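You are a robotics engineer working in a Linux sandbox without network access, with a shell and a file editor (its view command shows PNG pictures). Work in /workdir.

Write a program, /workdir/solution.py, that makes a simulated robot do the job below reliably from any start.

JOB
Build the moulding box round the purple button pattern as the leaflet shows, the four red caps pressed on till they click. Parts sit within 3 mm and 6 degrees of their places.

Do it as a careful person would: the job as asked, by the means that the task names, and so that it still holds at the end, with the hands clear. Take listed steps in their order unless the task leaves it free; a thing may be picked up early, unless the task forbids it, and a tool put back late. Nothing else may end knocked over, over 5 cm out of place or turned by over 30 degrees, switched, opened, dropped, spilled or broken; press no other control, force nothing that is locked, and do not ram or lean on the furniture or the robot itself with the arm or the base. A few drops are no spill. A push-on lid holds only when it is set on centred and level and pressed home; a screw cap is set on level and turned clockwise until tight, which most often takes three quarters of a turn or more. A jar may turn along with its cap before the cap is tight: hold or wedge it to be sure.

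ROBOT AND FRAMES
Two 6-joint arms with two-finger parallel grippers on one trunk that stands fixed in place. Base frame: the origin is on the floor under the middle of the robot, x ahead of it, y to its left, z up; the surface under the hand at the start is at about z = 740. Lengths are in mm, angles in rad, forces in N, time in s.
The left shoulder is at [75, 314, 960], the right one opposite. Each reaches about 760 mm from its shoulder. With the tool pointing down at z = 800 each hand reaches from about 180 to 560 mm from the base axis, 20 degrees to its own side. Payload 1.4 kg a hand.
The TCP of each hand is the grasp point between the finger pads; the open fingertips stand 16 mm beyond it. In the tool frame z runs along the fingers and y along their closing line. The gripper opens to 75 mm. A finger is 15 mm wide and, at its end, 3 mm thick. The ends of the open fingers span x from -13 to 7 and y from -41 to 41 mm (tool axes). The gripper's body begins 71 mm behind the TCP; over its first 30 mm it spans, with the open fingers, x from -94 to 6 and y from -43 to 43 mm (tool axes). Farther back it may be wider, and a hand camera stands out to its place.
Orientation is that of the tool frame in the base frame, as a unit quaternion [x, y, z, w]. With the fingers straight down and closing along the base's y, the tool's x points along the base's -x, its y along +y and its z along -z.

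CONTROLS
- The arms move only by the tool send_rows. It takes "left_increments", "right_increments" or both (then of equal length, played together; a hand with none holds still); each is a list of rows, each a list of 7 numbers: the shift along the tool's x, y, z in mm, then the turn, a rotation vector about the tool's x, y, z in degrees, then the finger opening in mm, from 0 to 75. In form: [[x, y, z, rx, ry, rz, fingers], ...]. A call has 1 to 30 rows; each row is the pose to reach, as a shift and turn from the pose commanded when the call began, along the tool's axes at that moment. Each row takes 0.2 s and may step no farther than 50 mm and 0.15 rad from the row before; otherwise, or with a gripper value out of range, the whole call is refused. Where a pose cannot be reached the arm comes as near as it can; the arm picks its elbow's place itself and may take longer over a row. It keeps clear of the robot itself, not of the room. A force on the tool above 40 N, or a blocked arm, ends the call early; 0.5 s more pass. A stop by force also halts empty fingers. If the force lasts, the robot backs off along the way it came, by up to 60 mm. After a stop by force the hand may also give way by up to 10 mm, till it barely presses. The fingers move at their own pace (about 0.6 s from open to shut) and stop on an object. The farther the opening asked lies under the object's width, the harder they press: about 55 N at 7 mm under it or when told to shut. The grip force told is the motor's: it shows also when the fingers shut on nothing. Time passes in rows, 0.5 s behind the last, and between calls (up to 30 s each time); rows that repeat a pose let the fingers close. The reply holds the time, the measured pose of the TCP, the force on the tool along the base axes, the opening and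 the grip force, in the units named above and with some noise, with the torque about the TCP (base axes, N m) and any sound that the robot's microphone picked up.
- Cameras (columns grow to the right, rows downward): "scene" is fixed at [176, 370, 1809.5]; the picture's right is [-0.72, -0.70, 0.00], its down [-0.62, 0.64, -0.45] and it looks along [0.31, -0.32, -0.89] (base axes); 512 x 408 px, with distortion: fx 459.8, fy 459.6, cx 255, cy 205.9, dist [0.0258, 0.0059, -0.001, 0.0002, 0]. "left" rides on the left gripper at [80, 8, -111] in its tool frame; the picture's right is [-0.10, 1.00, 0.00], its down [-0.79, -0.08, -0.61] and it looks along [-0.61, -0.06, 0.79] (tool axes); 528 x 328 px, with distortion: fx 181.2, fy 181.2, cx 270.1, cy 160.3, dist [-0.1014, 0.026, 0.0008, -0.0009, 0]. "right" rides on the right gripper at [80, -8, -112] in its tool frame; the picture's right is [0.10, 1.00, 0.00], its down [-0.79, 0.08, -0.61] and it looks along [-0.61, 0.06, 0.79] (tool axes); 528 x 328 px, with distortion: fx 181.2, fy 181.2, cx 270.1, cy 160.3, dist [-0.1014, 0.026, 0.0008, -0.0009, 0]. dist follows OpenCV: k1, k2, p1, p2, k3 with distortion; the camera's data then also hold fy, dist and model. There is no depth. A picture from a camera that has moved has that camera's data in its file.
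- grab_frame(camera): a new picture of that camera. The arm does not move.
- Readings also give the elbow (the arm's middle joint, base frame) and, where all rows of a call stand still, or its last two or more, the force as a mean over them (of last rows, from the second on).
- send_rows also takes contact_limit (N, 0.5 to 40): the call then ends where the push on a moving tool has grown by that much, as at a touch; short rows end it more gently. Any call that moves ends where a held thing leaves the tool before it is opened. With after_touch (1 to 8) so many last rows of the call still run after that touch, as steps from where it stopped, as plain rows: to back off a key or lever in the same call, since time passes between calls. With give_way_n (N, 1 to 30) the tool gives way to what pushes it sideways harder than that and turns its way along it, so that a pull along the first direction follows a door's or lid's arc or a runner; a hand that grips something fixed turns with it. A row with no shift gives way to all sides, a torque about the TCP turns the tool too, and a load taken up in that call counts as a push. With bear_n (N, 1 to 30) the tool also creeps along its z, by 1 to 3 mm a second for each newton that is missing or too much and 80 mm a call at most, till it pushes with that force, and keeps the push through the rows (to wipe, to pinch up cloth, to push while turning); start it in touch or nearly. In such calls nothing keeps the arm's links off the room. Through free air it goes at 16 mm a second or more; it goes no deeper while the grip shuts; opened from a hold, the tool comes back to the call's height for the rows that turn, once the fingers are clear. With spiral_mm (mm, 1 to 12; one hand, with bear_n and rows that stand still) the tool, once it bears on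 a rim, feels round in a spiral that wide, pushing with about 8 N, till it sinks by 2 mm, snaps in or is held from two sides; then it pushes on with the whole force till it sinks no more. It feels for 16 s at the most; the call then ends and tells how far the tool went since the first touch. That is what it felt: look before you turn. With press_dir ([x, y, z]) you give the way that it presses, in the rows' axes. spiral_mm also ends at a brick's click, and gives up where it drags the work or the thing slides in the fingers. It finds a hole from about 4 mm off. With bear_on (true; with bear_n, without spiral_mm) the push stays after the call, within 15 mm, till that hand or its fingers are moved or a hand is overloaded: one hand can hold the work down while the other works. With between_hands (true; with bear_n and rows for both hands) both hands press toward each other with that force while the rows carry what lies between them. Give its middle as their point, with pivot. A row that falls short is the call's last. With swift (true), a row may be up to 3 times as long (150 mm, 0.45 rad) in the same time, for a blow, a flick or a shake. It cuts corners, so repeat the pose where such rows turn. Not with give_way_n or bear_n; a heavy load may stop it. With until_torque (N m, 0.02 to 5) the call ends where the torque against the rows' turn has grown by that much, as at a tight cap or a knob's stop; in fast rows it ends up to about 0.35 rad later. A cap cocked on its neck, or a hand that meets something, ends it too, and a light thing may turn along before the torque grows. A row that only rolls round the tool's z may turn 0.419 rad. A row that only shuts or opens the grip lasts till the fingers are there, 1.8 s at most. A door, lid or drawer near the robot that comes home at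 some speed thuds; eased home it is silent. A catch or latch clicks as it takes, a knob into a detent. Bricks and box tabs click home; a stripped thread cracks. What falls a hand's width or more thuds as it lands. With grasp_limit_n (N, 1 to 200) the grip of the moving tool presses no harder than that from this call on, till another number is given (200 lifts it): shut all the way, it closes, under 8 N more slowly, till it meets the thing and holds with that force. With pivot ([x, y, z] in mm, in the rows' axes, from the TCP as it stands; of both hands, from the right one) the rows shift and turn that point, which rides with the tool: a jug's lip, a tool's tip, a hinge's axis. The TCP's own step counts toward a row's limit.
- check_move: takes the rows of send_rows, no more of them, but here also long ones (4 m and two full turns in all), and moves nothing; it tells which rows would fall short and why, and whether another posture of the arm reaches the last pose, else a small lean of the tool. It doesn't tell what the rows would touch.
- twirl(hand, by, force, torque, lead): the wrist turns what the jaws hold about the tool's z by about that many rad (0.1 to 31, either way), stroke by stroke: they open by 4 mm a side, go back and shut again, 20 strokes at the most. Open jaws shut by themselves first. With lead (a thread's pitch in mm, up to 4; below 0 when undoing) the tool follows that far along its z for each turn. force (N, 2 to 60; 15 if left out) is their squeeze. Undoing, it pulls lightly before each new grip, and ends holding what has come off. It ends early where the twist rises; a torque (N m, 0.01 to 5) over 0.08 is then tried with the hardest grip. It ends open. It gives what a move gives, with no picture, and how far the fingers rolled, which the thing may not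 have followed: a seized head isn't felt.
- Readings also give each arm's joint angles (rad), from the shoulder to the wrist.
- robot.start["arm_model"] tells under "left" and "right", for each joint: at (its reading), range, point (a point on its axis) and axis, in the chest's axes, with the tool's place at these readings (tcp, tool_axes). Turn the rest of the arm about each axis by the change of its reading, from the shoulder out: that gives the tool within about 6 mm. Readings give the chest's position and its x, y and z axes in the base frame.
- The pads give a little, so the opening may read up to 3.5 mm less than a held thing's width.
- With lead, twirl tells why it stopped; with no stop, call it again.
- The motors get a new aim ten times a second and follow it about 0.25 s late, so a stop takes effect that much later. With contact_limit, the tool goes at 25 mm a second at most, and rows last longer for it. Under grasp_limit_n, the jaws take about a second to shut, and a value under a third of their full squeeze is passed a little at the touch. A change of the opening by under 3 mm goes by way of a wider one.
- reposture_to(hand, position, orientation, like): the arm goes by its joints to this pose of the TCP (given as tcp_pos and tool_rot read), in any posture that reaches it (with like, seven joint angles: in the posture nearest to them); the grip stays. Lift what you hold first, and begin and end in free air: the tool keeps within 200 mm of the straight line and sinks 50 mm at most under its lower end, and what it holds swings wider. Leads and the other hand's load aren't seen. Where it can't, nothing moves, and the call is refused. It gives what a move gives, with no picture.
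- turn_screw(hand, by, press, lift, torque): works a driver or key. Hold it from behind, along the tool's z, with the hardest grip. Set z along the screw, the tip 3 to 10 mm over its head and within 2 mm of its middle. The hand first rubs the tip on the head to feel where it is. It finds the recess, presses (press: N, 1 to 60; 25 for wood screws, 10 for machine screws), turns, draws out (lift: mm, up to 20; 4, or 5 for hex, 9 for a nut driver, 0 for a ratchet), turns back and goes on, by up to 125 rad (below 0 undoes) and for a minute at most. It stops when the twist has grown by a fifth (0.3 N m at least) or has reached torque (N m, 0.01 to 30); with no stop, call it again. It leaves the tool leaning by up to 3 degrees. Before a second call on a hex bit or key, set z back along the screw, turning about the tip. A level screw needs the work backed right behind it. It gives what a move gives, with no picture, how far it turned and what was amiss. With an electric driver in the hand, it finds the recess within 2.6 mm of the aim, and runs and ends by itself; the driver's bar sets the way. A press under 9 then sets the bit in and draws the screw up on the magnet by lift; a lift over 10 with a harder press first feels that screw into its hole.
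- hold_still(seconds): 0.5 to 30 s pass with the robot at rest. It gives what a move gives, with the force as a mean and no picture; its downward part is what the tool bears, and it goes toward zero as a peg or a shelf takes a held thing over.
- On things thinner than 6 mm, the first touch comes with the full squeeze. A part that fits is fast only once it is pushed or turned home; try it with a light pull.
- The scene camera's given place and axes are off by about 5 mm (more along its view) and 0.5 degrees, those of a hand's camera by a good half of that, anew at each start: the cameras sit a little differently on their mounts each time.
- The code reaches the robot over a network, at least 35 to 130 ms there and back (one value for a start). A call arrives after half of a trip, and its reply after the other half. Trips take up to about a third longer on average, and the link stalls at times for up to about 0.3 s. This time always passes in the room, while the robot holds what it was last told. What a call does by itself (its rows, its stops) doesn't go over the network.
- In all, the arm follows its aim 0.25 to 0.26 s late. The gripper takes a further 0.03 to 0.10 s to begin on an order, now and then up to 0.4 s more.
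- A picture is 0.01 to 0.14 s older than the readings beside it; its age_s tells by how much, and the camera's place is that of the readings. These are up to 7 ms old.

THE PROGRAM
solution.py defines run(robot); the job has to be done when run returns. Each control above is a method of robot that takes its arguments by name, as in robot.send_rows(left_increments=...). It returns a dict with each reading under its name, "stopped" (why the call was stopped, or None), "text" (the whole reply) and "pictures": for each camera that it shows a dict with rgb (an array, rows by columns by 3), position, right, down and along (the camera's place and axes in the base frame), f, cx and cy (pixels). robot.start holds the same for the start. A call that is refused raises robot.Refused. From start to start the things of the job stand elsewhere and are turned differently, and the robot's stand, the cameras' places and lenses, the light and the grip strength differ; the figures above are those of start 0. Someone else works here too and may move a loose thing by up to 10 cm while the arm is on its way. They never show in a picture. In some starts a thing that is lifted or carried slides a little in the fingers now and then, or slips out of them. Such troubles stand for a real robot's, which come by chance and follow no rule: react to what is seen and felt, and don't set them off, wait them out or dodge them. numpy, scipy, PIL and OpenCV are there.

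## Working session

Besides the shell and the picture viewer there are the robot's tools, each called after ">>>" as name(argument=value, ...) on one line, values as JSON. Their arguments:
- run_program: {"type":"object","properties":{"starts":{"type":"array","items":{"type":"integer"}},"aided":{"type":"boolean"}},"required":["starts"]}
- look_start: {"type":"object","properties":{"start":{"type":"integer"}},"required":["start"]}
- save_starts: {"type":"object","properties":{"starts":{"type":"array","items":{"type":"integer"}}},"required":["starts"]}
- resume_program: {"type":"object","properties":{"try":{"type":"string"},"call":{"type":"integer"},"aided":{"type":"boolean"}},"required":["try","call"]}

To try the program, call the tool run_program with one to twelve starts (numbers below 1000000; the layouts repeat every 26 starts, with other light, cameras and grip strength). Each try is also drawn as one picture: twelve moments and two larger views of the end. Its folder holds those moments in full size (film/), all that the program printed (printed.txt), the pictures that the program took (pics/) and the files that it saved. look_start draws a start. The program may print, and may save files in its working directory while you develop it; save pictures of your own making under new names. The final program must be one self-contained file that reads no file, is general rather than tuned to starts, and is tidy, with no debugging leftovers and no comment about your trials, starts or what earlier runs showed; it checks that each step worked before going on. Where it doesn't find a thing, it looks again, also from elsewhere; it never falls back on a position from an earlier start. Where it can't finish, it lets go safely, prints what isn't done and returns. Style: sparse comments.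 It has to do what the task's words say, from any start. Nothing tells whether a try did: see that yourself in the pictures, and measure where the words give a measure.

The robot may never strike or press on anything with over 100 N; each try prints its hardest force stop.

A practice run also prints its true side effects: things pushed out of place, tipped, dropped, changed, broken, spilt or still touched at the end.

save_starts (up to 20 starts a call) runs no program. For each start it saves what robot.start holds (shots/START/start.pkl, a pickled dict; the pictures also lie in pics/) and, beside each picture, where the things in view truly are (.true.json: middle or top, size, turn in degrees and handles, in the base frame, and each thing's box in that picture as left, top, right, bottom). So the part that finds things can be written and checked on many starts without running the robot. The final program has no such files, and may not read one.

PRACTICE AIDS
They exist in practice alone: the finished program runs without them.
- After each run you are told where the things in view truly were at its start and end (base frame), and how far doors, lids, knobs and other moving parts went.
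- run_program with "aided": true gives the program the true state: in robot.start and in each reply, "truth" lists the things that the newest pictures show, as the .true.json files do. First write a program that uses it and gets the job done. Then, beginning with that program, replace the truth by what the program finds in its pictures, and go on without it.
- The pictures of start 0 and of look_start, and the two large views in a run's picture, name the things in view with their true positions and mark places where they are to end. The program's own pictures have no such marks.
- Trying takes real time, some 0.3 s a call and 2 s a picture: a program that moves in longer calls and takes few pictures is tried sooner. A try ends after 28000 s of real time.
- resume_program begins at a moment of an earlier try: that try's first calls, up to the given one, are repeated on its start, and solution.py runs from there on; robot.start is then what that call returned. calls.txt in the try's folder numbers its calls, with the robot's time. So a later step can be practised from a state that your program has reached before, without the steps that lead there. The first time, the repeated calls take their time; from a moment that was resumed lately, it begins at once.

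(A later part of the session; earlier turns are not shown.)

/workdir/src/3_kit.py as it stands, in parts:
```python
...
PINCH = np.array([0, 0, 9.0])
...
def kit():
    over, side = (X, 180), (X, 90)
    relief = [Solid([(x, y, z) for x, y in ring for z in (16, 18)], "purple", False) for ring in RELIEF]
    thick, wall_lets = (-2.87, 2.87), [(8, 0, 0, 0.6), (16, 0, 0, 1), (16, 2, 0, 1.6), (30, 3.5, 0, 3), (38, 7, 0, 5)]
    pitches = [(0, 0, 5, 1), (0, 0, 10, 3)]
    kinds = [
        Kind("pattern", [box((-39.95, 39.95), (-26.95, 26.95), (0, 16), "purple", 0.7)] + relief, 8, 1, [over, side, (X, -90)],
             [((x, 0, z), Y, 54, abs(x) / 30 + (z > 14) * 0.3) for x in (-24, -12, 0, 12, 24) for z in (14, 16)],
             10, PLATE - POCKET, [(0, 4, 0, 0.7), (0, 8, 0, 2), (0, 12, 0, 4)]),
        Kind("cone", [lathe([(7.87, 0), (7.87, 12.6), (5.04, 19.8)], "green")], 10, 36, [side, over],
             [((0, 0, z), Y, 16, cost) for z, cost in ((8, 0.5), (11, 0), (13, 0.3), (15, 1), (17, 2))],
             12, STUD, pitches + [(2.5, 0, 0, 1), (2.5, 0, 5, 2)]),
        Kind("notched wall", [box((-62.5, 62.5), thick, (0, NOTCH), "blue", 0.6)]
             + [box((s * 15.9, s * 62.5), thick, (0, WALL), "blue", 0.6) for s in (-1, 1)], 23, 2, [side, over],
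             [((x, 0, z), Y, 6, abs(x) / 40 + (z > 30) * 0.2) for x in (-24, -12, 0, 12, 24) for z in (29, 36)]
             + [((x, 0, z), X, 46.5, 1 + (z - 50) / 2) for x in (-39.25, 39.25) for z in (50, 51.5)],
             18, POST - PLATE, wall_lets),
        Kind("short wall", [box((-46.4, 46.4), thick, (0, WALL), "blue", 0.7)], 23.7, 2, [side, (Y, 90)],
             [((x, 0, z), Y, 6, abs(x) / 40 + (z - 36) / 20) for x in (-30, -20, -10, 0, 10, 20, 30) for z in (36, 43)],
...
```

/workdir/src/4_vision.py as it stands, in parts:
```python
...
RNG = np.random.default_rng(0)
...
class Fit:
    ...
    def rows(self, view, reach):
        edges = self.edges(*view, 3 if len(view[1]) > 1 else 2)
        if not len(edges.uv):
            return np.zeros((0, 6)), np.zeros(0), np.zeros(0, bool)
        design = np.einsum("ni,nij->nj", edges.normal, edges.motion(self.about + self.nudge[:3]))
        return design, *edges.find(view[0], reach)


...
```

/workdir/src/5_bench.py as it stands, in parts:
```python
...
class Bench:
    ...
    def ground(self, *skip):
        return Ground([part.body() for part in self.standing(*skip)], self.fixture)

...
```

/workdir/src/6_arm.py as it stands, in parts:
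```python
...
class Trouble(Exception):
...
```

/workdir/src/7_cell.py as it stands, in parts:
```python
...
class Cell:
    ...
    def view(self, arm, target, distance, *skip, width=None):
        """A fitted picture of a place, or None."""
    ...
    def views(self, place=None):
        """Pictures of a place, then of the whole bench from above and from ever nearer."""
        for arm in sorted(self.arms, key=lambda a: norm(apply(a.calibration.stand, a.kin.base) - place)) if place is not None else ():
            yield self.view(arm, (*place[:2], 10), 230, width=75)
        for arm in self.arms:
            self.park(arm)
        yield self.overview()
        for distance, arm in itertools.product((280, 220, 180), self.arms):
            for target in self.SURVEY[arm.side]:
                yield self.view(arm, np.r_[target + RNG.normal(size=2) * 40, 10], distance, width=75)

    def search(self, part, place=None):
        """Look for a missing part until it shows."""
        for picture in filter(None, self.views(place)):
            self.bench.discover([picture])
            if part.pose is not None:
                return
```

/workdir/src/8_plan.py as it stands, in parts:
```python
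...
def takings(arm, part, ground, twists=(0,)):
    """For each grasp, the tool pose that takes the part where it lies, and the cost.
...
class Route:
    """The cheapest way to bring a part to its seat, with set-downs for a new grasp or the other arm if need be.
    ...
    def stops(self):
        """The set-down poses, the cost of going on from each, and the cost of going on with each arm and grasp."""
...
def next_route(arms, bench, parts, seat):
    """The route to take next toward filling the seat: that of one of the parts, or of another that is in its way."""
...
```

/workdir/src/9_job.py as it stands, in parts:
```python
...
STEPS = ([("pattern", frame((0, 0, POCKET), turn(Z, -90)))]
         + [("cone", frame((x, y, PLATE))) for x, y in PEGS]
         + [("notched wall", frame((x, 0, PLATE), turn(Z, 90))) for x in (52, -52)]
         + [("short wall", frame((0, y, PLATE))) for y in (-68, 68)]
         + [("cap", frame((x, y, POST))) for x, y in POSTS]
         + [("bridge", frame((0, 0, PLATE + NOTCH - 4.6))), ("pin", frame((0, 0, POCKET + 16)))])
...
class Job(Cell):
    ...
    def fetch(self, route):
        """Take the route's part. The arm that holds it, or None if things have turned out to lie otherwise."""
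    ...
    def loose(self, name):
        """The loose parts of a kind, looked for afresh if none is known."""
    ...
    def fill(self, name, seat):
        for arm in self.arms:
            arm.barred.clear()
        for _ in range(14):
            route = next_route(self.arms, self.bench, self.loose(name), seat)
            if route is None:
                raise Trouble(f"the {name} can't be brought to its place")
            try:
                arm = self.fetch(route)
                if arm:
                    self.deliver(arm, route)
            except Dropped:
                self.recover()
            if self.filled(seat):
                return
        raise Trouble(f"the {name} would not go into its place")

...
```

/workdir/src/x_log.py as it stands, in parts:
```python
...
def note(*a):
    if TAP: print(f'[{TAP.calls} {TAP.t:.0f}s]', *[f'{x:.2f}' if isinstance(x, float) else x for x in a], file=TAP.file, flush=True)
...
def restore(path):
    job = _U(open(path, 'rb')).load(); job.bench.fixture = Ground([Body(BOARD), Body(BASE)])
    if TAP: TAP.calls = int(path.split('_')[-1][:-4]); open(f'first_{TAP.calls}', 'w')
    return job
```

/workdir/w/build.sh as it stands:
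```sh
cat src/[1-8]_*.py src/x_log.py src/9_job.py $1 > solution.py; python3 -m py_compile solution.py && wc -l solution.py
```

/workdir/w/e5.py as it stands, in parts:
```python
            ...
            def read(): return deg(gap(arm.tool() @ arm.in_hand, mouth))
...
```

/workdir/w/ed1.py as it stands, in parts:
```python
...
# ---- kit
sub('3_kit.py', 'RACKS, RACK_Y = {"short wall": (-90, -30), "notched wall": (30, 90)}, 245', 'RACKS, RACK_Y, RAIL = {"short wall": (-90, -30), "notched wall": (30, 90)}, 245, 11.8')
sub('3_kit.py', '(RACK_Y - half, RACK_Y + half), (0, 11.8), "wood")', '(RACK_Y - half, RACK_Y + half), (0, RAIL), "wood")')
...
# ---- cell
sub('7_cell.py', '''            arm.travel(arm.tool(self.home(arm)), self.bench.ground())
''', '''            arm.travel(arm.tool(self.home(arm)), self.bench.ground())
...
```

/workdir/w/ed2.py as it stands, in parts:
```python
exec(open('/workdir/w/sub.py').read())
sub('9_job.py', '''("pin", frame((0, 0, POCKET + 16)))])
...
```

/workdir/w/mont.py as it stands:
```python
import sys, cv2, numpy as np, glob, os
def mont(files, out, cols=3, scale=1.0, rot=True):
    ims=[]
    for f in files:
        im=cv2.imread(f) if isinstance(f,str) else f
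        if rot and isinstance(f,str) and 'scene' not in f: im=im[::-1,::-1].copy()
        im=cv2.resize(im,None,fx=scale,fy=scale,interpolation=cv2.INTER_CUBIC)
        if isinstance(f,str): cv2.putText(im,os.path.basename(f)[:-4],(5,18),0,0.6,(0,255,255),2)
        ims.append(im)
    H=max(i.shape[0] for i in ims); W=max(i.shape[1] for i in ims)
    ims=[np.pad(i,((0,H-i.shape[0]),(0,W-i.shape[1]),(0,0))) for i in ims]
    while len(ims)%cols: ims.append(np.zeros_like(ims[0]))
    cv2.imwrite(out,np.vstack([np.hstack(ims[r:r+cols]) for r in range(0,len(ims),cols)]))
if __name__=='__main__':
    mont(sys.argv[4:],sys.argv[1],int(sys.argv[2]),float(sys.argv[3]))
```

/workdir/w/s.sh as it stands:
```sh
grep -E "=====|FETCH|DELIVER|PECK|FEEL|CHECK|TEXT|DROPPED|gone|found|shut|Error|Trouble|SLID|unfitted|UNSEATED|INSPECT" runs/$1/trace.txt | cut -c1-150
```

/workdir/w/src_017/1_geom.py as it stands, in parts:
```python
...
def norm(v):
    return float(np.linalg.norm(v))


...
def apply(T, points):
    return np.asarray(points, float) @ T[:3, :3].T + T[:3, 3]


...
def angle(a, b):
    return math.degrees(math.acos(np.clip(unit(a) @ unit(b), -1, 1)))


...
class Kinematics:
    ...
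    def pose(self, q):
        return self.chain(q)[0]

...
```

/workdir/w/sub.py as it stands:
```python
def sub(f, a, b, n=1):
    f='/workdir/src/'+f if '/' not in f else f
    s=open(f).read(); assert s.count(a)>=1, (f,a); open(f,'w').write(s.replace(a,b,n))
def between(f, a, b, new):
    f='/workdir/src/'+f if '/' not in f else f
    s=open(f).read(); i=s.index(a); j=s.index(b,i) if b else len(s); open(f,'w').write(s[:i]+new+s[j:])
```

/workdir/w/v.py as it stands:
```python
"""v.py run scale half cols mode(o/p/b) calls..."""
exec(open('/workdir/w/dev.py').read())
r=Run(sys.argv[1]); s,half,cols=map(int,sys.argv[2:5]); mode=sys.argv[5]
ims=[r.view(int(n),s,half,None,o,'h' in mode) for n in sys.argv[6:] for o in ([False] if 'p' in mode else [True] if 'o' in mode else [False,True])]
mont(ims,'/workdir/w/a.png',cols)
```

View /workdir/runs/018_start12/film.png

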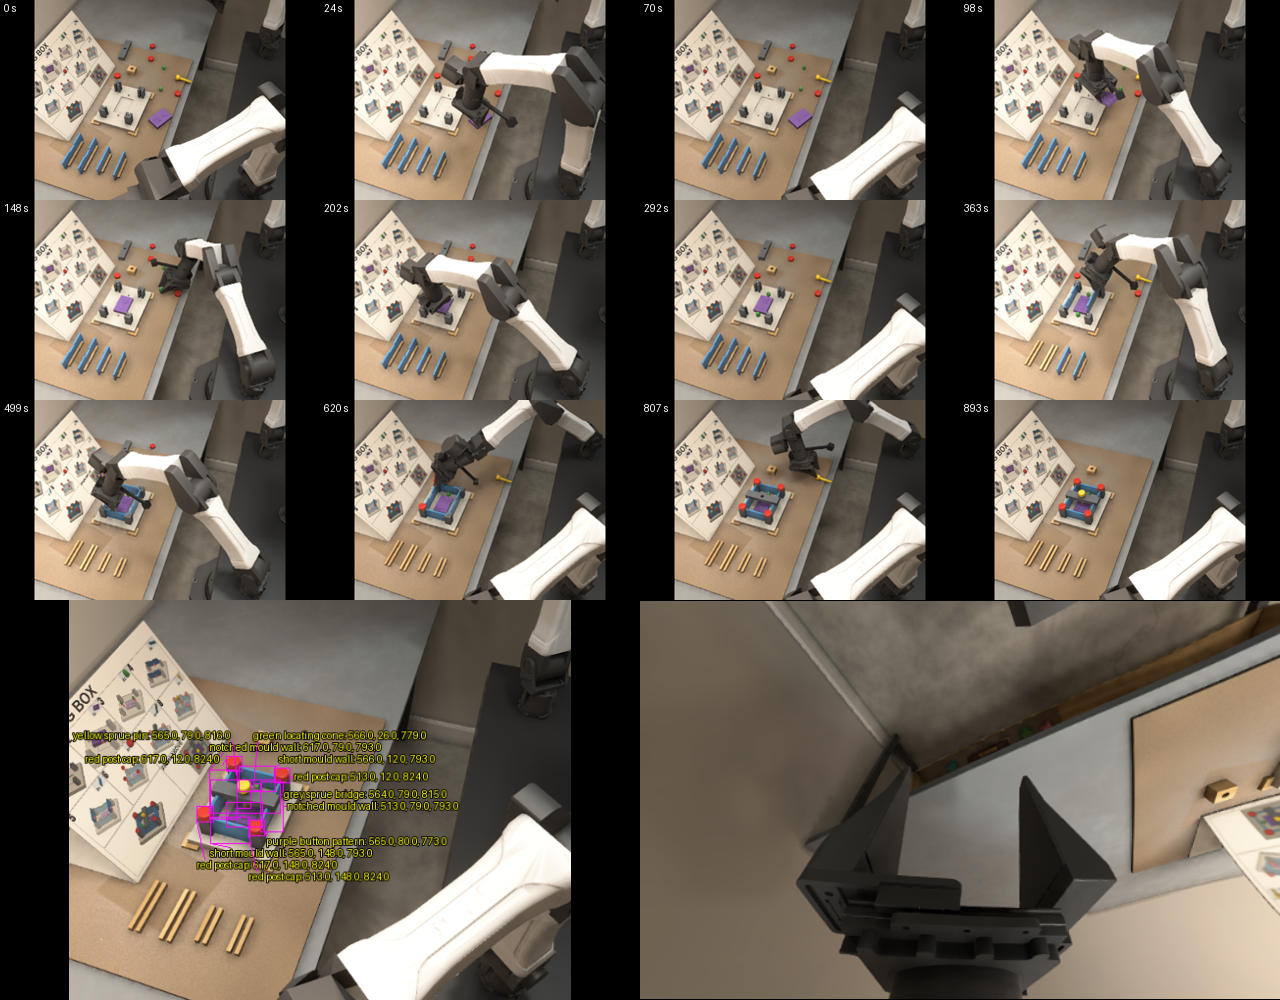

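```bash
cd /workdir && grep -E "press|TEXT" runs/018_start12/trace.txt runs/018_start3/trace.txt | cut -c6-200; sed -n '/^\[62 /,/^\[83 /p' runs/018_start12/trace.txt | cut -c1-170; sh w/s.sh 018_start3 | grep -vE "INSPECT|found|====" | cut -c1-130
```

```text
018_start12/trace.txt:[316 551s] TEXT heard: snap
018_start12/trace.txt:[316 551s] press 8 [ 0.48  6.39  2.21  2.91 -5.63 -0.22] [1.9, -0.8, 12.9]
018_start12/trace.txt:[349 610s] TEXT stopped in row 5 (right hand): the arm was blocked; the commanded pose is now the measured one
018_start12/trace.txt:[350 610s] press 8 [-1.41  1.64  0.99 -4.63 -0.26 -0.28] [0.5, 1.4, 1.3]
018_start12/trace.txt:[351 613s] TEXT stopped in row 6 (right hand): the arm was blocked; the commanded pose is now the measured one
018_start12/trace.txt:[352 614s] press 12 [-0.53 -1.42  6.83 -8.78  0.52  0.04] [0.5, 1.3, 2.2]
018_start12/trace.txt:[353 616s] TEXT stopped in row 7 (right hand): the arm was blocked; the commanded pose is now the measured one
018_start12/trace.txt:[354 617s] press 16 [ 0.07 -3.28  8.26 -9.44 -0.39 -0.16] [0.3, 1.0, 1.6]
018_start12/trace.txt:[355 620s] TEXT heard: snap | stopped in row 8 (right hand): the arm was blocked; the commanded pose is now the measured one
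018_start12/trace.txt:[356 620s] press 20 [  1.35  -3.45  22.08 -30.11   1.77  -1.97] [1.4, 1.6, -0.3]
018_start12/trace.txt:[383 665s] TEXT stopped in row 5 (right hand): the arm was blocked; the commanded pose is now the measured one
018_start12/trace.txt:[384 666s] press 8 [-0.01  3.21 -1.67 -3.85 -0.56 -0.37] [-4.4, -4.8, 0.0]
018_start12/trace.txt:[385 668s] TEXT heard: snap | stopped in row 5 (right hand): the arm was blocked; the commanded pose is now the measured one
018_start12/trace.txt:[386 669s] press 12 [-0.77  2.51 -1.1   0.24 -0.2   0.12] [-4.7, -3.9, -1.3]
018_start12/trace.txt:[420 719s] press 8 [ 3.56  4.48  4.98  5.06 -7.42 -3.26] [0.2, -0.6, 10.8]
018_start12/trace.txt:[421 720s] TEXT stopped in row 3 (right hand): the arm was blocked; the commanded pose is now the measured one
018_start12/trace.txt:[422 721s] press 12 [ -1.05  -3.46  -2.33 -10.17   7.85   3.22] [-1.3, 0.4, 0.4]
018_start12/trace.txt:[423 724s] TEXT heard: snap | stopped in row 6 (right hand): the arm was blocked; the commanded pose is now the measured one
018_start12/trace.txt:[424 724s] press 16 [-2.06  0.9   0.94 -0.19 -0.15  0.23] [-2.0, -1.7, 0.6]
018_start3/trace.txt:[324 549s] TEXT heard: snap
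018_start3/trace.txt:[324 549s] press 8 [-0.75  7.19  3.2   2.82 -5.93  0.81] [1.0, -0.2, 11.9]
018_start3/trace.txt:[353 596s] TEXT heard: snap
018_start3/trace.txt:[353 596s] press 8 [-2.05 10.77 -4.42  5.75  9.81 -0.49] [-1.9, 0.3, 10.4]
018_start3/trace.txt:[382 636s] TEXT heard: snap
018_start3/trace.txt:[382 636s] press 8 [ 1.39  7.87 -0.14  4.7   6.73  0.44] [-5.2, -2.0, 9.4]
018_start3/trace.txt:[425 692s] press 8 [ 1.75  6.17  0.84  3.48 -4.66  1.79] [-1.4, -2.4, 9.6]
018_start3/trace.txt:[426 694s] TEXT heard: snap
018_start3/trace.txt:[426 694s] press 12 [ 0.02  4.19  0.68  0.   -2.5  -0.25] [-0.7, -1.5, 14.6]
[62 126s] look left q 0.98 958 [-0.48 -0.53 -0.59  0.1   0.07 -0.02] sd [0.1  0.05 0.05 0.04 0.03 0.03]
[62 126s] relief 3.80
[62 126s] CHECK pattern 1.00 1.00 94 [ 0.47 -0.41  0.17] [-0.13  0.45 -0.41  0.17  0.05  0.  ]
[62 126s] ===== cone
[62 126s] FETCH cone left 2.72 [-111.76 -138.82   10.01] lean 24.00 opening 34 rise 29.00
[65 142s] look left q 0.93 711 [-1.59 -1.23 -0.65  0.23 -0.28  0.03] sd [0.13 0.09 0.07 0.02 0.04 0.02]
[65 142s] locate cone 0.78 [-0.19  0.32 -0.02 -0.04  0.    2.08] [-111.95 -138.49    9.99] 0.04
[65 142s] locate cone 0.78 [-0.21  0.31 -0.02 -0.04 -0.    2.43] [-111.97 -138.51    9.99] 0.04
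[65 142s] locate cone 0.75 [-0.18  0.26 -0.02 -0.04  0.    0.6 ] [-111.94 -138.55    9.99] 0.04
[65 142s] settle [-1.36 -1.3   2.29  0.39 -0.27  2.31]
[66 144s] settle [ 3.86 -5.92  2.92 -1.25 -0.16  0.13]
[67 145s] kick [  0.     0.   -12.68 -14.47  -2.25  -2.31] [ -0.89  -1.35  -0.17 -28.91  -2.72  -2.12]
[67 145s] settle [ 0.31 -0.63  2.51  0.11  0.75  0.19]
[68 147s] kick [  0.     0.   -10.68  11.49  -0.8   -0.25] [-0.72  0.14 -0.53  0.73  0.11  0.33]
[68 147s] settle [ 0.31 -0.62  2.39  0.11  0.75  0.18]
[69 148s] kick [  0.     0.   -10.18  10.88  -0.78  -0.37] [-0.3  -0.15 -0.2  -0.39 -0.17 -0.03]
[69 148s] settle [ 0.23 -0.49  2.32  0.14  0.77  0.18]
[70 149s] kick [ 0.    0.   -9.84 11.13 -0.69 -0.35] [ 0.13 -0.04  0.11  0.11 -0.02  0.09]
[70 149s] settle [ 0.26 -0.53  2.34  0.13  0.76  0.18]
[71 150s] kick [ 0.    0.   -9.93 11.01 -0.7  -0.4 ] [ 0.1  -0.13 -0.11  0.    0.   -0.02]
[71 150s] settle [ 0.24 -0.5   2.29  0.14  0.77  0.18]
[72 152s] kick [ 0.    0.   -9.73 10.94 -0.71 -0.41] [-0.4  -0.52  0.15  1.53  0.06 -0.21]
[73 152s] look left q 0.92 396 [ 0.25 -0.13  0.55  0.02 -0.09 -0.02] sd [0.1  0.1  0.08 0.03 0.04 0.03]
[73 152s] locate cone 0.60 [-0.6   1.21 -0.    0.08  0.06  0.89] [-112.56 -137.31    9.99] 0.06
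[73 152s] locate cone 0.59 [-0.58  1.18  0.    0.08  0.05  0.55] [-112.55 -137.34   10.  ] 0.06
[73 152s] locate cone 0.60 [-0.54  1.16  0.    0.08  0.05  0.49] [-112.51 -137.36   10.  ] 0.06
[73 152s] settle [ 0.64 -0.01  2.89  0.1   0.63  0.64]
[74 154s] kick [  0.     0.   -10.36  11.41   3.3    4.8 ] [ 0.8  -0.04 -1.11 -0.73  4.62  3.38]
[74 154s] settle [0.04 0.03 2.21 0.13 0.87 0.5 ]
[75 155s] kick [ 0.    0.   -9.13 11.91  0.08  3.12] [-0.37 -0.17  0.67  1.92  0.49  4.94]
[75 155s] settle [ 0.45 -0.68  2.34  0.1   0.87  0.25]
[76 157s] kick [ 0.    0.   -9.77  9.82 -0.42 -0.44] [-0.28 -0.3  -2.81  3.24  0.05 -0.16]
[76 157s] settle [ 0.29 -0.45  1.54  0.1   0.88  0.25]
[77 158s] kick [ 0.    0.    0.   -2.09  4.51 -2.1 ] [  0.02   0.05   0.72 -13.31   4.64  -1.48]
[77 158s] settle [-1.71  1.25  1.07  0.49  1.48  0.28]
[78 159s] kick [ 0.    0.   -7.15 19.06 -4.78  0.61] [ 0.15  0.35  0.29 10.42 -4.85 -0.1 ]
[78 159s] settle [-0.14 -0.41  1.59  0.08  1.03  0.29]
[79 160s] kick [ 0.    0.   -7.84  9.69 -2.7   0.14] [ 0.99  0.04 -4.57  3.03 -3.17  0.32]
[80 160s] look left q 0.91 420 [ 0.14  0.06  0.22  0.03 -0.07  0.01] sd [0.09 0.09 0.07 0.03 0.03 0.02]
[80 160s] locate cone 0.59 [ 0.15 -0.19  0.   -0.01 -0.01  0.79] [-112.36 -137.55   10.  ] 0.05
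[80 160s] locate cone 0.59 [ 0.16 -0.19  0.   -0.03 -0.01  0.66] [-112.34 -137.54   10.  ] 0.04
[80 160s] locate cone 0.58 [ 0.13 -0.2   0.   -0.02 -0.02  0.78] [-112.38 -137.56   10.  ] 0.03
[80 160s] shut inf 34.00 16
[83 165s] FETCH cone left 3.35 [-112.51 -137.36   10.  ] lean 11.97 opening 34 rise 28.23
[25 58s] FETCH pattern right 1.88 [-186.57   21.77    7.86] lean 1.38 opening 72 rise 21.94
[33 89s] shut 0.72 53.10 54
[36 92s] DELIVER True [ 0.   0.  15.3] tilt 0.00 lean 0.11 depth 4.70
[66 129s] PECK 0 0 read [ 0.11  0.15 -0.91]
[69 132s] FEEL [-0.26  0.43 -4.12  0.47  0.62  0.25] read [ 0.02  0.73 -3.53]
[73 137s] CHECK pattern 1.00 1.00 104 [0.4  0.53 0.77] [-0.05  0.4   0.53  0.75 -0.13  0.13]
[73 137s] FETCH cone right 1.80 [-133.54  124.82   10.01] lean 24.00 opening 34 rise 28.87
[82 160s] shut 0.73 14.70 16
[85 162s] DELIVER True [-0. 54. 20.] tilt 0.00 lean 24.31 depth 6.80
[102 185s] PECK 0 0 read [-1.08 -1.57 -4.93]
[105 189s] FEEL [ 0.21 -0.58 -6.6   0.07  0.48  2.02] read [-0.21 -0.2  -6.87]
[109 194s] CHECK cone 1.00 0.96 57 [0.37 0.1  0.81] [ 0.28 -0.24  0.1   0.6   0.56 -0.07]
[109 194s] FETCH cone right 2.41 [  91.75 -123.74   10.01] lean 30.00 opening 34 rise 29.11
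[118 216s] shut 0.78 14.90 16
[121 219s] DELIVER True [  0. -54.  20.] tilt 0.00 lean 30.33 depth 6.80
[139 247s] PECK 0 0 read [-0.46 -0.67 -4.6 ]
[142 250s] FEEL [ 0.16  0.33 -6.52  0.16  0.24  1.  ] read [ 0.34  0.19 -6.37]
[146 255s] CHECK cone 0.97 0.97 75 [0.37 0.44 1.32] [ 0.37  0.03  0.44 -1.27  0.36 -0.3 ]
[146 255s] FETCH notched wall left 5.52 [ 30. 245.  23.] lean 42.00 opening 64.50 rise 20
[156 281s] shut 0.49 45.60 46.50
[159 284s] DELIVER True [52.  0. 36.] tilt 0.00 lean 41.40 depth 32.00
[169 298s] PECK 0 0 read [-0.26  0.6  -7.06]
[171 299s] FEEL [-3.04  0.15 -8.35  1.56  3.18  1.63] read [-2.35  0.16 -5.78]
[174 303s] FEEL [ 0.35 -0.5  -0.28 -0.6  -1.55  0.14] read [1.58 0.38 0.68]
[178 308s] CHECK notched wall 1.00 0.97 214 [ 0.8  -0.26  0.68] [ 0.5  -0.62 -0.26  0.2   0.61  0.24]
[178 308s] FETCH notched wall left 3.33 [ 90. 245.  23.] lean 24.00 opening 64.50 rise 20
[189 325s] shut 1.17 45.70 46.50
[192 327s] DELIVER True [-52.   0.  36.] tilt 0.00 lean 23.73 depth 32.00
[211 349s] PECK 0 0 read [-0.53  0.43 -5.41]
[214 353s] FEEL [ -0.23   0.46 -18.27   1.56   0.47   0.17] read [  0.09   0.31 -16.4 ]
[217 356s] FEEL [ 0.06 -0.41 -8.02  0.62 -0.04  0.14] read [ 0.67 -0.51 -6.65]
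[221 361s] CHECK notched wall 0.99 0.94 185 [ 0.78 -0.02  1.08] [ 0.1  -0.77 -0.02  0.67  0.68  0.51]
[221 361s] FETCH short wall right 3.00 [-90.  245.   23.7] lean 36.00 opening 24 rise 26.95
[234 394s] shut 0.81 4.90 6
[237 396s] DELIVER True [  0. -68.  36.] tilt 0.00 lean 36.48 depth 32.00
[245 409s] PECK 0 0 read [-0.49 -0.15 -7.03]
[247 410s] FEEL [-0.1  -0.01 -6.3  -0.15  1.05 -0.07] read [ 0.08  0.04 -6.42]
[250 414s] FEEL [ 0.68 -0.24 -4.1   0.08  0.13 -0.17] read [ 0.92 -0.12 -3.55]
[254 419s] CHECK short wall 0.91 0.85 54 [1.23 0.04 3.84] [-0.03  1.23  0.04  3.77  0.68 -0.07]
[256 422s] CHECK short wall 0.94 0.92 82 [ 0.25 -1.32  0.96] [ 0.22 -0.12 -1.32 -0.14  0.91  0.29]
[256 422s] FETCH short wall left 1.27 [-30.  245.   23.7] lean 24.00 opening 24 rise 33.57
[268 449s] shut 0.87 5.00 6
[271 452s] DELIVER True [ 0. 68. 20.] tilt 0.00 lean 24.73 depth 48.00
[276 463s] SLID [-0.9   0.04 -3.19 -0.96 -0.32 -0.28]
[285 475s] PECK 0 0 read [ 0.16  0.2  -0.33]
[288 478s] FEEL [-0.8  -1.17 -8.75 -0.56  0.83 -0.16] read [-0.39 -0.62 -8.21]
[291 484s] FEEL [-0.59 -0.18  1.85  0.4  -0.06 -0.35] read [-0.65 -0.64  1.7 ]
[295 489s] CHECK short wall 0.94 0.89 65 [ 0.64 -0.46  2.22] [-0.07 -0.64 -0.46 -2.15 -0.46  0.26]
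[295 489s] FETCH cap right 2.49 [ -42.12 -145.89    7.01] lean 36.00 opening 46 rise 23.85
[307 525s] shut 0.78 26.30 28
[310 528s] DELIVER True [52. 68. 68.] tilt 0.00 lean 35.09 depth 6.80
[320 543s] PECK 0 0 read [-0.89 -0.25 -4.03]
[323 546s] FEEL [ 0.58  0.16 -5.54 -0.01  0.57  0.71] read [ 0.47  0.13 -5.38]
[324 549s] TEXT heard: snap
[329 554s] CHECK cap 0.97 1.00 87 [0.29 0.26 0.6 ] [ 0.01 -0.29  0.26 -0.58 -0.16  0.71]
[329 554s] FETCH cap right 1.39 [ -28.43 -215.02    7.01] lean 18.00 opening 46 rise 23.25
[338 577s] shut 0.94 26.50 28
[341 579s] DELIVER True [ 52. -68.  68.] tilt 0.00 lean 17.97 depth 6.80
[349 590s] PECK 0 0 read [-0.01  0.05 -1.95]
[352 594s] FEEL [ 0.12  0.03 -5.88 -0.05  0.79 -0.08] read [-0.8   0.73 -6.07]
[353 596s] TEXT heard: snap
[358 601s] CHECK cap 1.00 1.00 62 [ 0.3  -0.34  2.81] [-0.02 -0.3  -0.34 -2.79  0.29  0.17]
[358 601s] FETCH cap right 0.75 [-127.59 -135.92    7.01] lean 6.00 opening 46 rise 23.79
[365 616s] shut 1.09 26.50 28
[368 618s] DELIVER True [-52.  68.  68.] tilt 0.00 lean 5.89 depth 6.80
[379 632s] PECK 0 0 read [-0.14  0.34 -6.  ]
[381 633s] FEEL [ 0.08  0.32 -5.49 -0.4   1.13  0.94] read [-0.03  0.61 -5.28]
[382 636s] TEXT heard: snap
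[387 640s] CHECK cap 1.00 0.96 64 [ 0.13 -0.12  0.51] [-0.13  0.03 -0.12 -0.36  0.37 -0.25]
[387 640s] FETCH cap right 1.63 [ 106.61 -250.26    7.01] lean 24.00 opening 46 rise 23.47
[405 669s] shut 0.57 26.40 28
[408 671s] DELIVER True [-52. -68.  68.] tilt 0.00 lean 24.09 depth 6.80
[422 689s] PECK 0 0 read [-0.45 -0.26 -6.38]
[424 690s] FEEL [-0.14 -0.08 -5.57 -0.81  0.82 -2.01] read [-0.24 -0.46 -5.92]
[426 694s] TEXT heard: snap
[431 699s] CHECK cap 0.99 1.00 80 [ 0.29 -0.12  0.37] [ 0.28  0.06 -0.12  0.16  0.33 -0.26]
[431 699s] FETCH bridge right 0.55 [-129.29 -362.4     9.47] lean 15.07 opening 48 rise 36.38
[433 706s] FETCH bridge right 0.47 [-131.29 -356.84   11.87] lean 17.85 opening 48 rise 28.39
[444 722s] shut 0.63 29.20 30
[447 725s] DELIVER True [ 0.  -0.  56.1] tilt 0.00 lean 19.50 depth 6.80
[459 742s] PECK 0 0 read [-0.68 -0.6  -6.05]
[461 743s] FEEL [ 0.28 -0.25 -5.17 -1.01  0.69 -0.06] read [ 0.43 -0.05 -4.55]
[465 748s] CHECK bridge 0.98 1.00 269 [ 0.79 -0.41  0.43] [ 0.78 -0.07 -0.41 -0.36 -0.21 -0.09]
[465 748s] FETCH pin right 0.19 [  41.28 -257.62   52.01] lean 12.00 opening 44 rise 26.91
[475 766s] shut 0.49 24.20 26
[478 768s] DELIVER True [-0.   0.  31.3] tilt 0.00 lean 11.51 depth 45.00
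[492 787s] PECK 0 0 read [ -1.67  -0.22 -10.27]
[494 787s] FEEL [-0.58  0.23 -8.23 -1.07  1.23  1.42] read [-0.6   0.64 -7.93]
[497 792s] FEEL [-0.85  1.54 -0.22  0.18  0.1   0.12] read [-0.44  1.33  0.04]
[501 796s] CHECK pin 1.00 0.86 70 [ 0.72 -2.31  2.16] [-0.71 -0.12 -2.31 -2.01 -0.8   0.23]
[504 805s] CHECK pin 0.96 0.93 135 [ 1.21 -0.41  2.16] [-0.96  0.73 -0.41 -2.14 -0.27  0.29]
```

```bash
cd /workdir && python3 - <<'EOF'
import pickle, numpy as np
np.set_printoptions(precision=1,suppress=True,linewidth=200)
log,_=pickle.load(open('/workdir/runs/018_start12/log.pkl','rb'))
for n in (316,349,351,353,355,383,385,420,421,423):
    name,kw,r=log[n]; rows=np.array([v for k,v in kw.items() if 'incr' in k][0]); side='left' if 'left_increments' in kw else 'right'
    print(n,len(rows),np.linalg.norm(rows[:,:3],axis=1),np.linalg.norm(rows[:,3:6],axis=1),r['stopped'],r[side+'_contact_force'],round(r['time_s']-log[n-1][2].get('time_s',0),2))
EOF
python3 w/v.py 018_start12 4 50 4 b 65 73 80 85; sed -n '/^\[6[0-9] /,$p' runs/018_start22/trace.txt | cut -c1-200 | tail -12; grep found runs/018_start22/trace.txt
```

```text
316 4 [35.  69.2 92.6 92.6] [ 5.4 10.7 14.7 14.7] None [1.9, -0.8, 12.9] 550.6
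349 5 [ 31.2  61.9  92.3 125.7 125.7] [ 4.6  9.1 13.7 19.2 19.2] stopped in row 5 (right hand): the arm was blocked; the commanded pose is now the measured one [0.7, 0.0, 2.5] 609.7
351 6 [ 35.1  69.7 103.7 137.1 169.4 169.4] [ 5.3 10.5 15.8 21.  26.5 26.5] stopped in row 6 (right hand): the arm was blocked; the commanded pose is now the measured one [0.7, -1.2, 2.2] 2.4
353 7 [ 37.3  74.  110.  145.3 179.8 211.2 211.2] [ 5.7 11.3 17.  22.6 28.3 33.8 33.8] stopped in row 7 (right hand): the arm was blocked; the commanded pose is now the measured one [-1.6, -1.8, 2.6] 2.6
355 8 [ 38.8  77.  114.4 151.  186.7 221.3 251.5 251.5] [ 5.9 11.9 17.8 23.8 29.7 35.6 41.1 41.1] stopped in row 8 (right hand): the arm was blocked; the commanded pose is now the measured one [-4.9, -4.9, 1.3] 2.4
383 5 [ 29.9  59.5  88.6 120.2 120.2] [ 4.3  8.6 12.9 18.1 18.1] stopped in row 5 (right hand): the arm was blocked; the commanded pose is now the measured one [0.0, -0.3, 1.1] 665.3
385 5 [ 44.7  88.4 130.9 161.6 161.6] [ 6.6 13.2 19.8 25.  25. ] stopped in row 5 (right hand): the arm was blocked; the commanded pose is now the measured one [-0.7, -0.5, 2.5] 2.1
420 4 [ 37.7  74.8 101.2 101.2] [ 6.1 12.2 16.9 16.9] None [0.2, -0.6, 10.8] 718.6
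421 3 [13.8 39.5 39.5] [2.4 7.  7. ] stopped in row 3 (right hand): the arm was blocked; the commanded pose is now the measured one [-0.7, -0.7, 2.0] 1.7
423 6 [ 37.   73.5 109.3 144.4 169.6 169.6] [ 6.2 12.3 18.5 24.7 29.4 29.4] stopped in row 6 (right hand): the arm was blocked; the commanded pose is now the measured one [1.0, 2.5, 1.3] 2.3
[60 111s] ===== cone
[60 111s] Traceback (most recent call last):
  File "solution.py", line 2143, in run
    stage()
    ~~~~~^^
  File "solution.py", line 2123, in build
    self.fill(name, seat)
    ~~~~~~~~~^^^^^^^^^^^^
  File "solution.py", line 2096, in fill
    raise Trouble(f"the {name} can't be brought to its place")
<run_path>.Trouble: the cone can't be brought to its place

[25 57s] found pattern [-150.44  143.69    8.01] 0.00
[25 57s] found cone [-140.22 -417.5    -0.63] 90.15
[25 57s] found cone [ 55.62 246.28   7.86] 89.97
[25 57s] found cap [-148.44 -132.02    7.01] 0.00
[25 57s] found cap [-101.78 -224.9     7.01] 0.00
[25 57s] found cap [-108.94 -325.33    7.01] 0.00
[25 57s] found cap [ 105.69 -337.16    7.01] 0.00
[25 57s] found bridge [   0.54 -195.19   12.01] 0.00
[25 57s] found pin [-188.69 -324.14   52.01] 0.00
```

View /workdir/w/a.png

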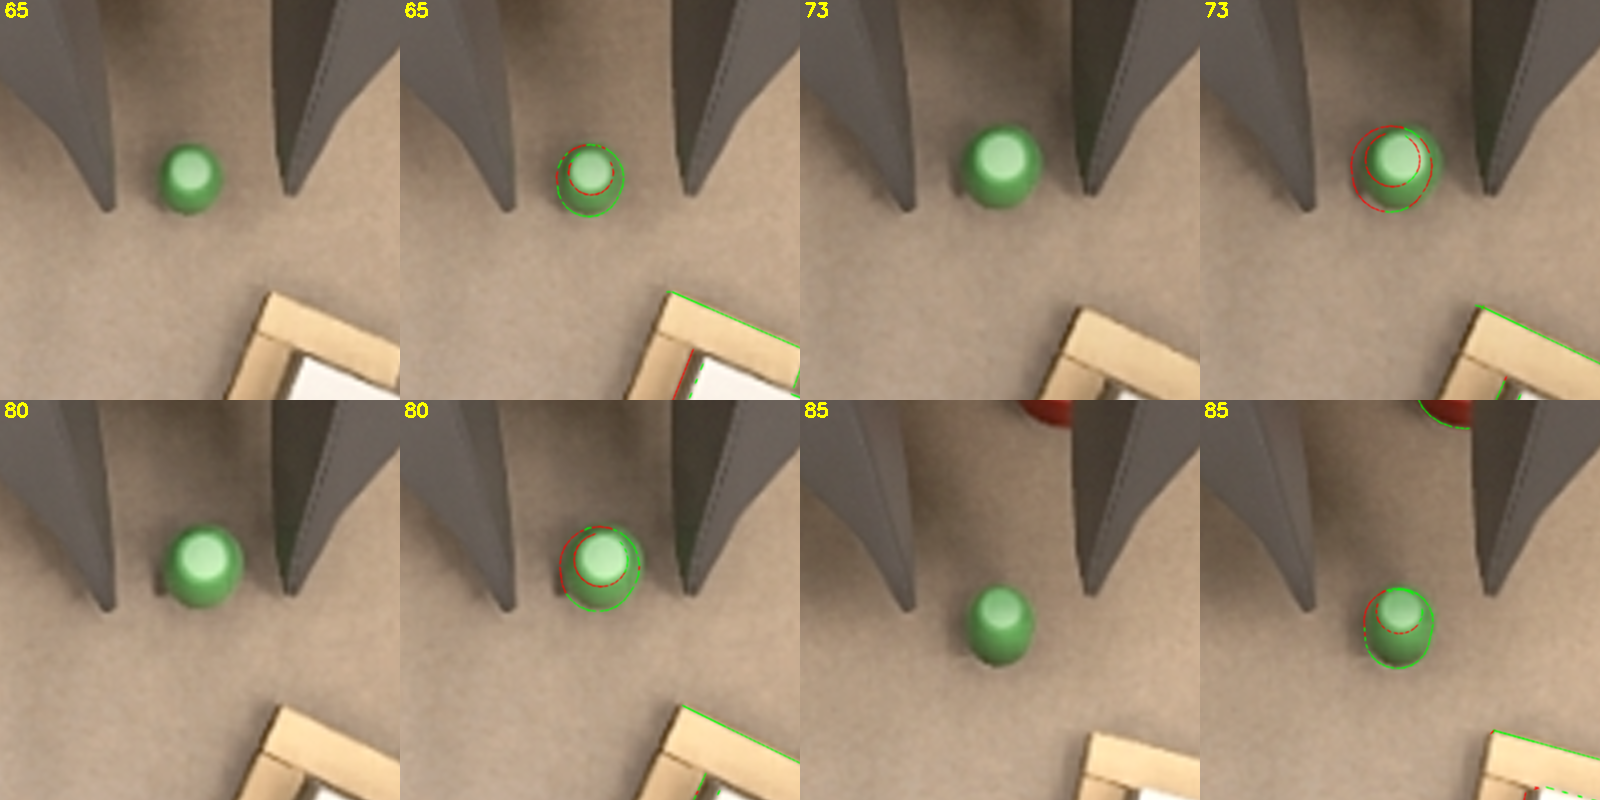

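```bash
cd /workdir && python3 - <<'EOF'
exec(open('/workdir/w/sub.py').read())
sub('3_kit.py','[(7.87, 0), (7.87, 12.6), (5.04, 19.8)]','[(7.87, 0), (7.87, 12.6), (5.25, 19.25), (4.4, 19.9)]')
EOF
ls runs/018_start22/*.pkl; cat > w/t1.py <<'EOF'
exec(open('/workdir/w/dev.py').read())
job=restore(sys.argv[1]); bench,arms=job.bench,job.arms; name,seat=STEPS[1]
for part in [p for p in bench.parts if p.kind.name=='cone']:
    print(part.middle, part.pose[:3,2])
    r=Route(arms,part,bench.ground(part),seat); G,W,C=part.kind.grasps
    print('direct finite',np.isfinite(r.direct).sum(1),len(G))
    for k,a in enumerate(arms):
        T,c=takings(a,part,r.ground); f=np.isfinite(c)
        print(a.side,'take',f.sum(),[(round(angle(G[i][:3,2],-Z)),round(float(apply(G[i],PINCH)[2])),round(float(c[i]),1),round(float(r.stops[2][k][i]),1)) for i in np.flatnonzero(f)][:40])
        print('  direct leans',sorted({round(angle(G[i][:3,2],-Z)) for i in np.flatnonzero(np.isfinite(r.direct[k]))}))
    poses,onward,hold=r.stops
    for up in np.unique(poses[:,2,2].round(2)): print('up',up,onward[poses[:,2,2].round(2)==up].min())
EOF
python3 w/t1.py runs/018_start22/state_1_60.pkl
```

```text
runs/018_start22/log.pkl
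runs/018_start22/state_0_25.pkl
runs/018_start22/state_1_60.pkl
[-140.22 -417.5    -0.63] [ 0.27  0.96 -0.  ]
direct finite [95 12] 600
left take 0 []
  direct leans [0, 6, 12, 18, 24, 30, 36, 42, 48, 60]
right take 0 []
  direct leans [48, 54, 60, 66]
up 0.0 inf
up 0.97 9.463921754954725
up 1.0 7.963921754954725
[ 55.62 246.28   7.86] [0.87 0.49 0.  ]
direct finite [95 12] 600
left take 0 []
  direct leans [0, 6, 12, 18, 24, 30, 36, 42, 48, 60]
right take 0 []
  direct leans [48, 54, 60, 66]
up 0.0 inf
up 0.97 9.463921754954725
up 1.0 7.963921754954725
```

```bash
cd /workdir && python3 - <<'EOF'
exec(open('/workdir/w/sub.py').read())
sub('3_kit.py','''[((0, 0, z), Y, 16, cost) for z, cost in ((8, 0.5), (11, 0), (13, 0.3), (15, 1), (17, 2))],''',
'''[((x, 0, z), Y, 16, cost) for x, z, cost in ((0, 8, 0.5), (0, 11, 0), (0, 13, 0.3), (0, 15, 1), (0, 17, 2), (3.5, 9, 2))],''')
sub('9_job.py','''            route = next_route(self.arms, self.bench, self.loose(name), seat)
            if route is None:
                raise Trouble(f"the {name} can't be brought to its place")
            try:
                arm = self.fetch(route)
''','''            parts = self.loose(name)
            route = next_route(self.arms, self.bench, parts, seat)
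            for part in parts if route is None else ():
                note('NO ROUTE', part.middle)  #dbg
                place, part.pose = part.middle, None
                self.search(part, place)
            try:
                arm = route and self.fetch(route)
''')
sub('7_cell.py','''            yield self.view(arm, (*place[:2], 10), 230, width=75)
''','''            yield self.view(arm, np.r_[place[:2] + RNG.normal(size=2) * 8, 10], 200, width=75)
''')
sub('9_job.py','|unfitted','',0) if 0 else None
EOF
sed -i 's/|UNSEATED|/|UNSEATED|NO ROUTE|/' w/s.sh
python3 w/t1.py runs/018_start22/state_1_60.pkl | cut -c1-600; sed -n '/^\[33[2-5] /p;/^\[40[0-3] /p;/^\[38[0-2] /p' runs/018_start12/trace.txt | grep -E "gauge|wide|SLID" | cut -c1-150; sed -n '/^\[27[0-6] /p' runs/018_start3/trace.txt | grep -E "gauge|wide|SLID"; python3 w/v.py 018_start12 3 50 5 oh 333 335 401 403 382
```

```text
[-140.22 -417.5    -0.63] [ 0.27  0.96 -0.  ]
direct finite [103  12] 720
left take 0 []
  direct leans [0, 6, 12, 18, 24, 30, 36, 42, 48, 60]
right take 25 [(138, 9, 4.2, inf), (132, 9, 4.0, inf), (126, 9, 3.7, inf), (120, 9, 3.5, inf), (114, 9, 3.2, inf), (108, 9, 2.9, inf), (102, 9, 2.6, inf), (96, 9, 2.4, inf), (90, 9, 2.3, inf), (84, 9, 2.4, inf), (78, 9, 2.7, inf), (72, 9, 2.9, inf), (66, 9, 3.3, inf), (60, 9, 4.8, 11.1), (66, 9, 4.9, inf), (72, 9, 3.1, inf), (78, 9, 2.6, inf), (84, 9, 2.4, inf), (90, 9, 2.3, inf), (96, 9, 2.4, inf), (102, 9, 2.7, inf), (108, 9, 2.9, inf), (114, 9, 3.2, inf), (120, 9, 3.6, inf), (126, 9, 3.9, inf)]
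  direct leans [48, 54, 60, 66]
up 0.0 inf
up 0.97 9.463921754954725
up 1.0 7.963921754954725
[ 55.62 246.28   7.86] [0.87 0.49 0.  ]
direct finite [103  12] 720
left take 0 []
  direct leans [0, 6, 12, 18, 24, 30, 36, 42, 48, 60]
right take 0 []
  direct leans [48, 54, 60, 66]
up 0.0 inf
up 0.97 9.463921754954725
up 1.0 7.963921754954725
[333 584s] gauge 0.78 0.81 37 [-0.04 -0.05 -0.48 -0.04  0.01 -0.01]
[333 584s]   wide 0.74 0.76 38 [-0.25 -0.05 -0.93 -0.23 -2.19 -0.03]
[335 587s] gauge 0.67 0.74 70 [ 0.06 -0.16 -0.62 -0.12 -0.08 -0.02]
[335 587s]   wide 0.90 0.87 69 [ 2.78 -0.24 -2.17  0.17  5.22  0.03]
[335 587s] SLID [ 2.78 -0.24 -2.17  0.17  5.22  0.03]
[382 662s] gauge 0.55 0.65 73 [ 0.09  0.09  0.2  -0.05  0.16 -0.  ]
[382 662s]   wide 0.92 0.85 73 [ 0.4   0.43 -1.15 -4.32  5.02 -0.  ]
[382 662s] SLID [ 0.4   0.43 -1.15 -4.32  5.02 -0.  ]
[401 690s] gauge 0.79 0.78 67 [ 0.11  0.09  0.26  0.04 -0.24 -0.  ]
[401 690s]   wide 0.83 0.85 48 [ 0.51  0.12 -0.89 -1.28  5.4   0.07]
[403 693s] gauge 0.79 0.38 68 [ 0.43 -0.03 -0.21 -0.32  0.38 -0.01]
[403 693s]   wide 0.91 0.91 67 [ 2.14  0.45 -1.12 -1.36  5.27  0.06]
[403 693s] SLID [ 2.14  0.45 -1.12 -1.36  5.27  0.06]
[271 452s] gauge 0.65 0.90 84 [-0.08 -0.31  0.11  0.1   0.27 -0.08]
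[274 461s] gauge 0.58 0.69 78 [-0.44  0.07 -0.47 -1.01 -0.08 -0.41]
[274 461s]   wide 0.67 0.78 79 [-0.48 -0.05 -3.55 -0.78  0.02 -0.39]
[276 463s] gauge 0.55 0.55 77 [-0.08  0.08 -0.34 -1.28 -0.16 -0.38]
[276 463s]   wide 0.63 0.74 79 [-0.9   0.04 -3.19 -0.96 -0.32 -0.28]
[276 463s] SLID [-0.9   0.04 -3.19 -0.96 -0.32 -0.28]
```

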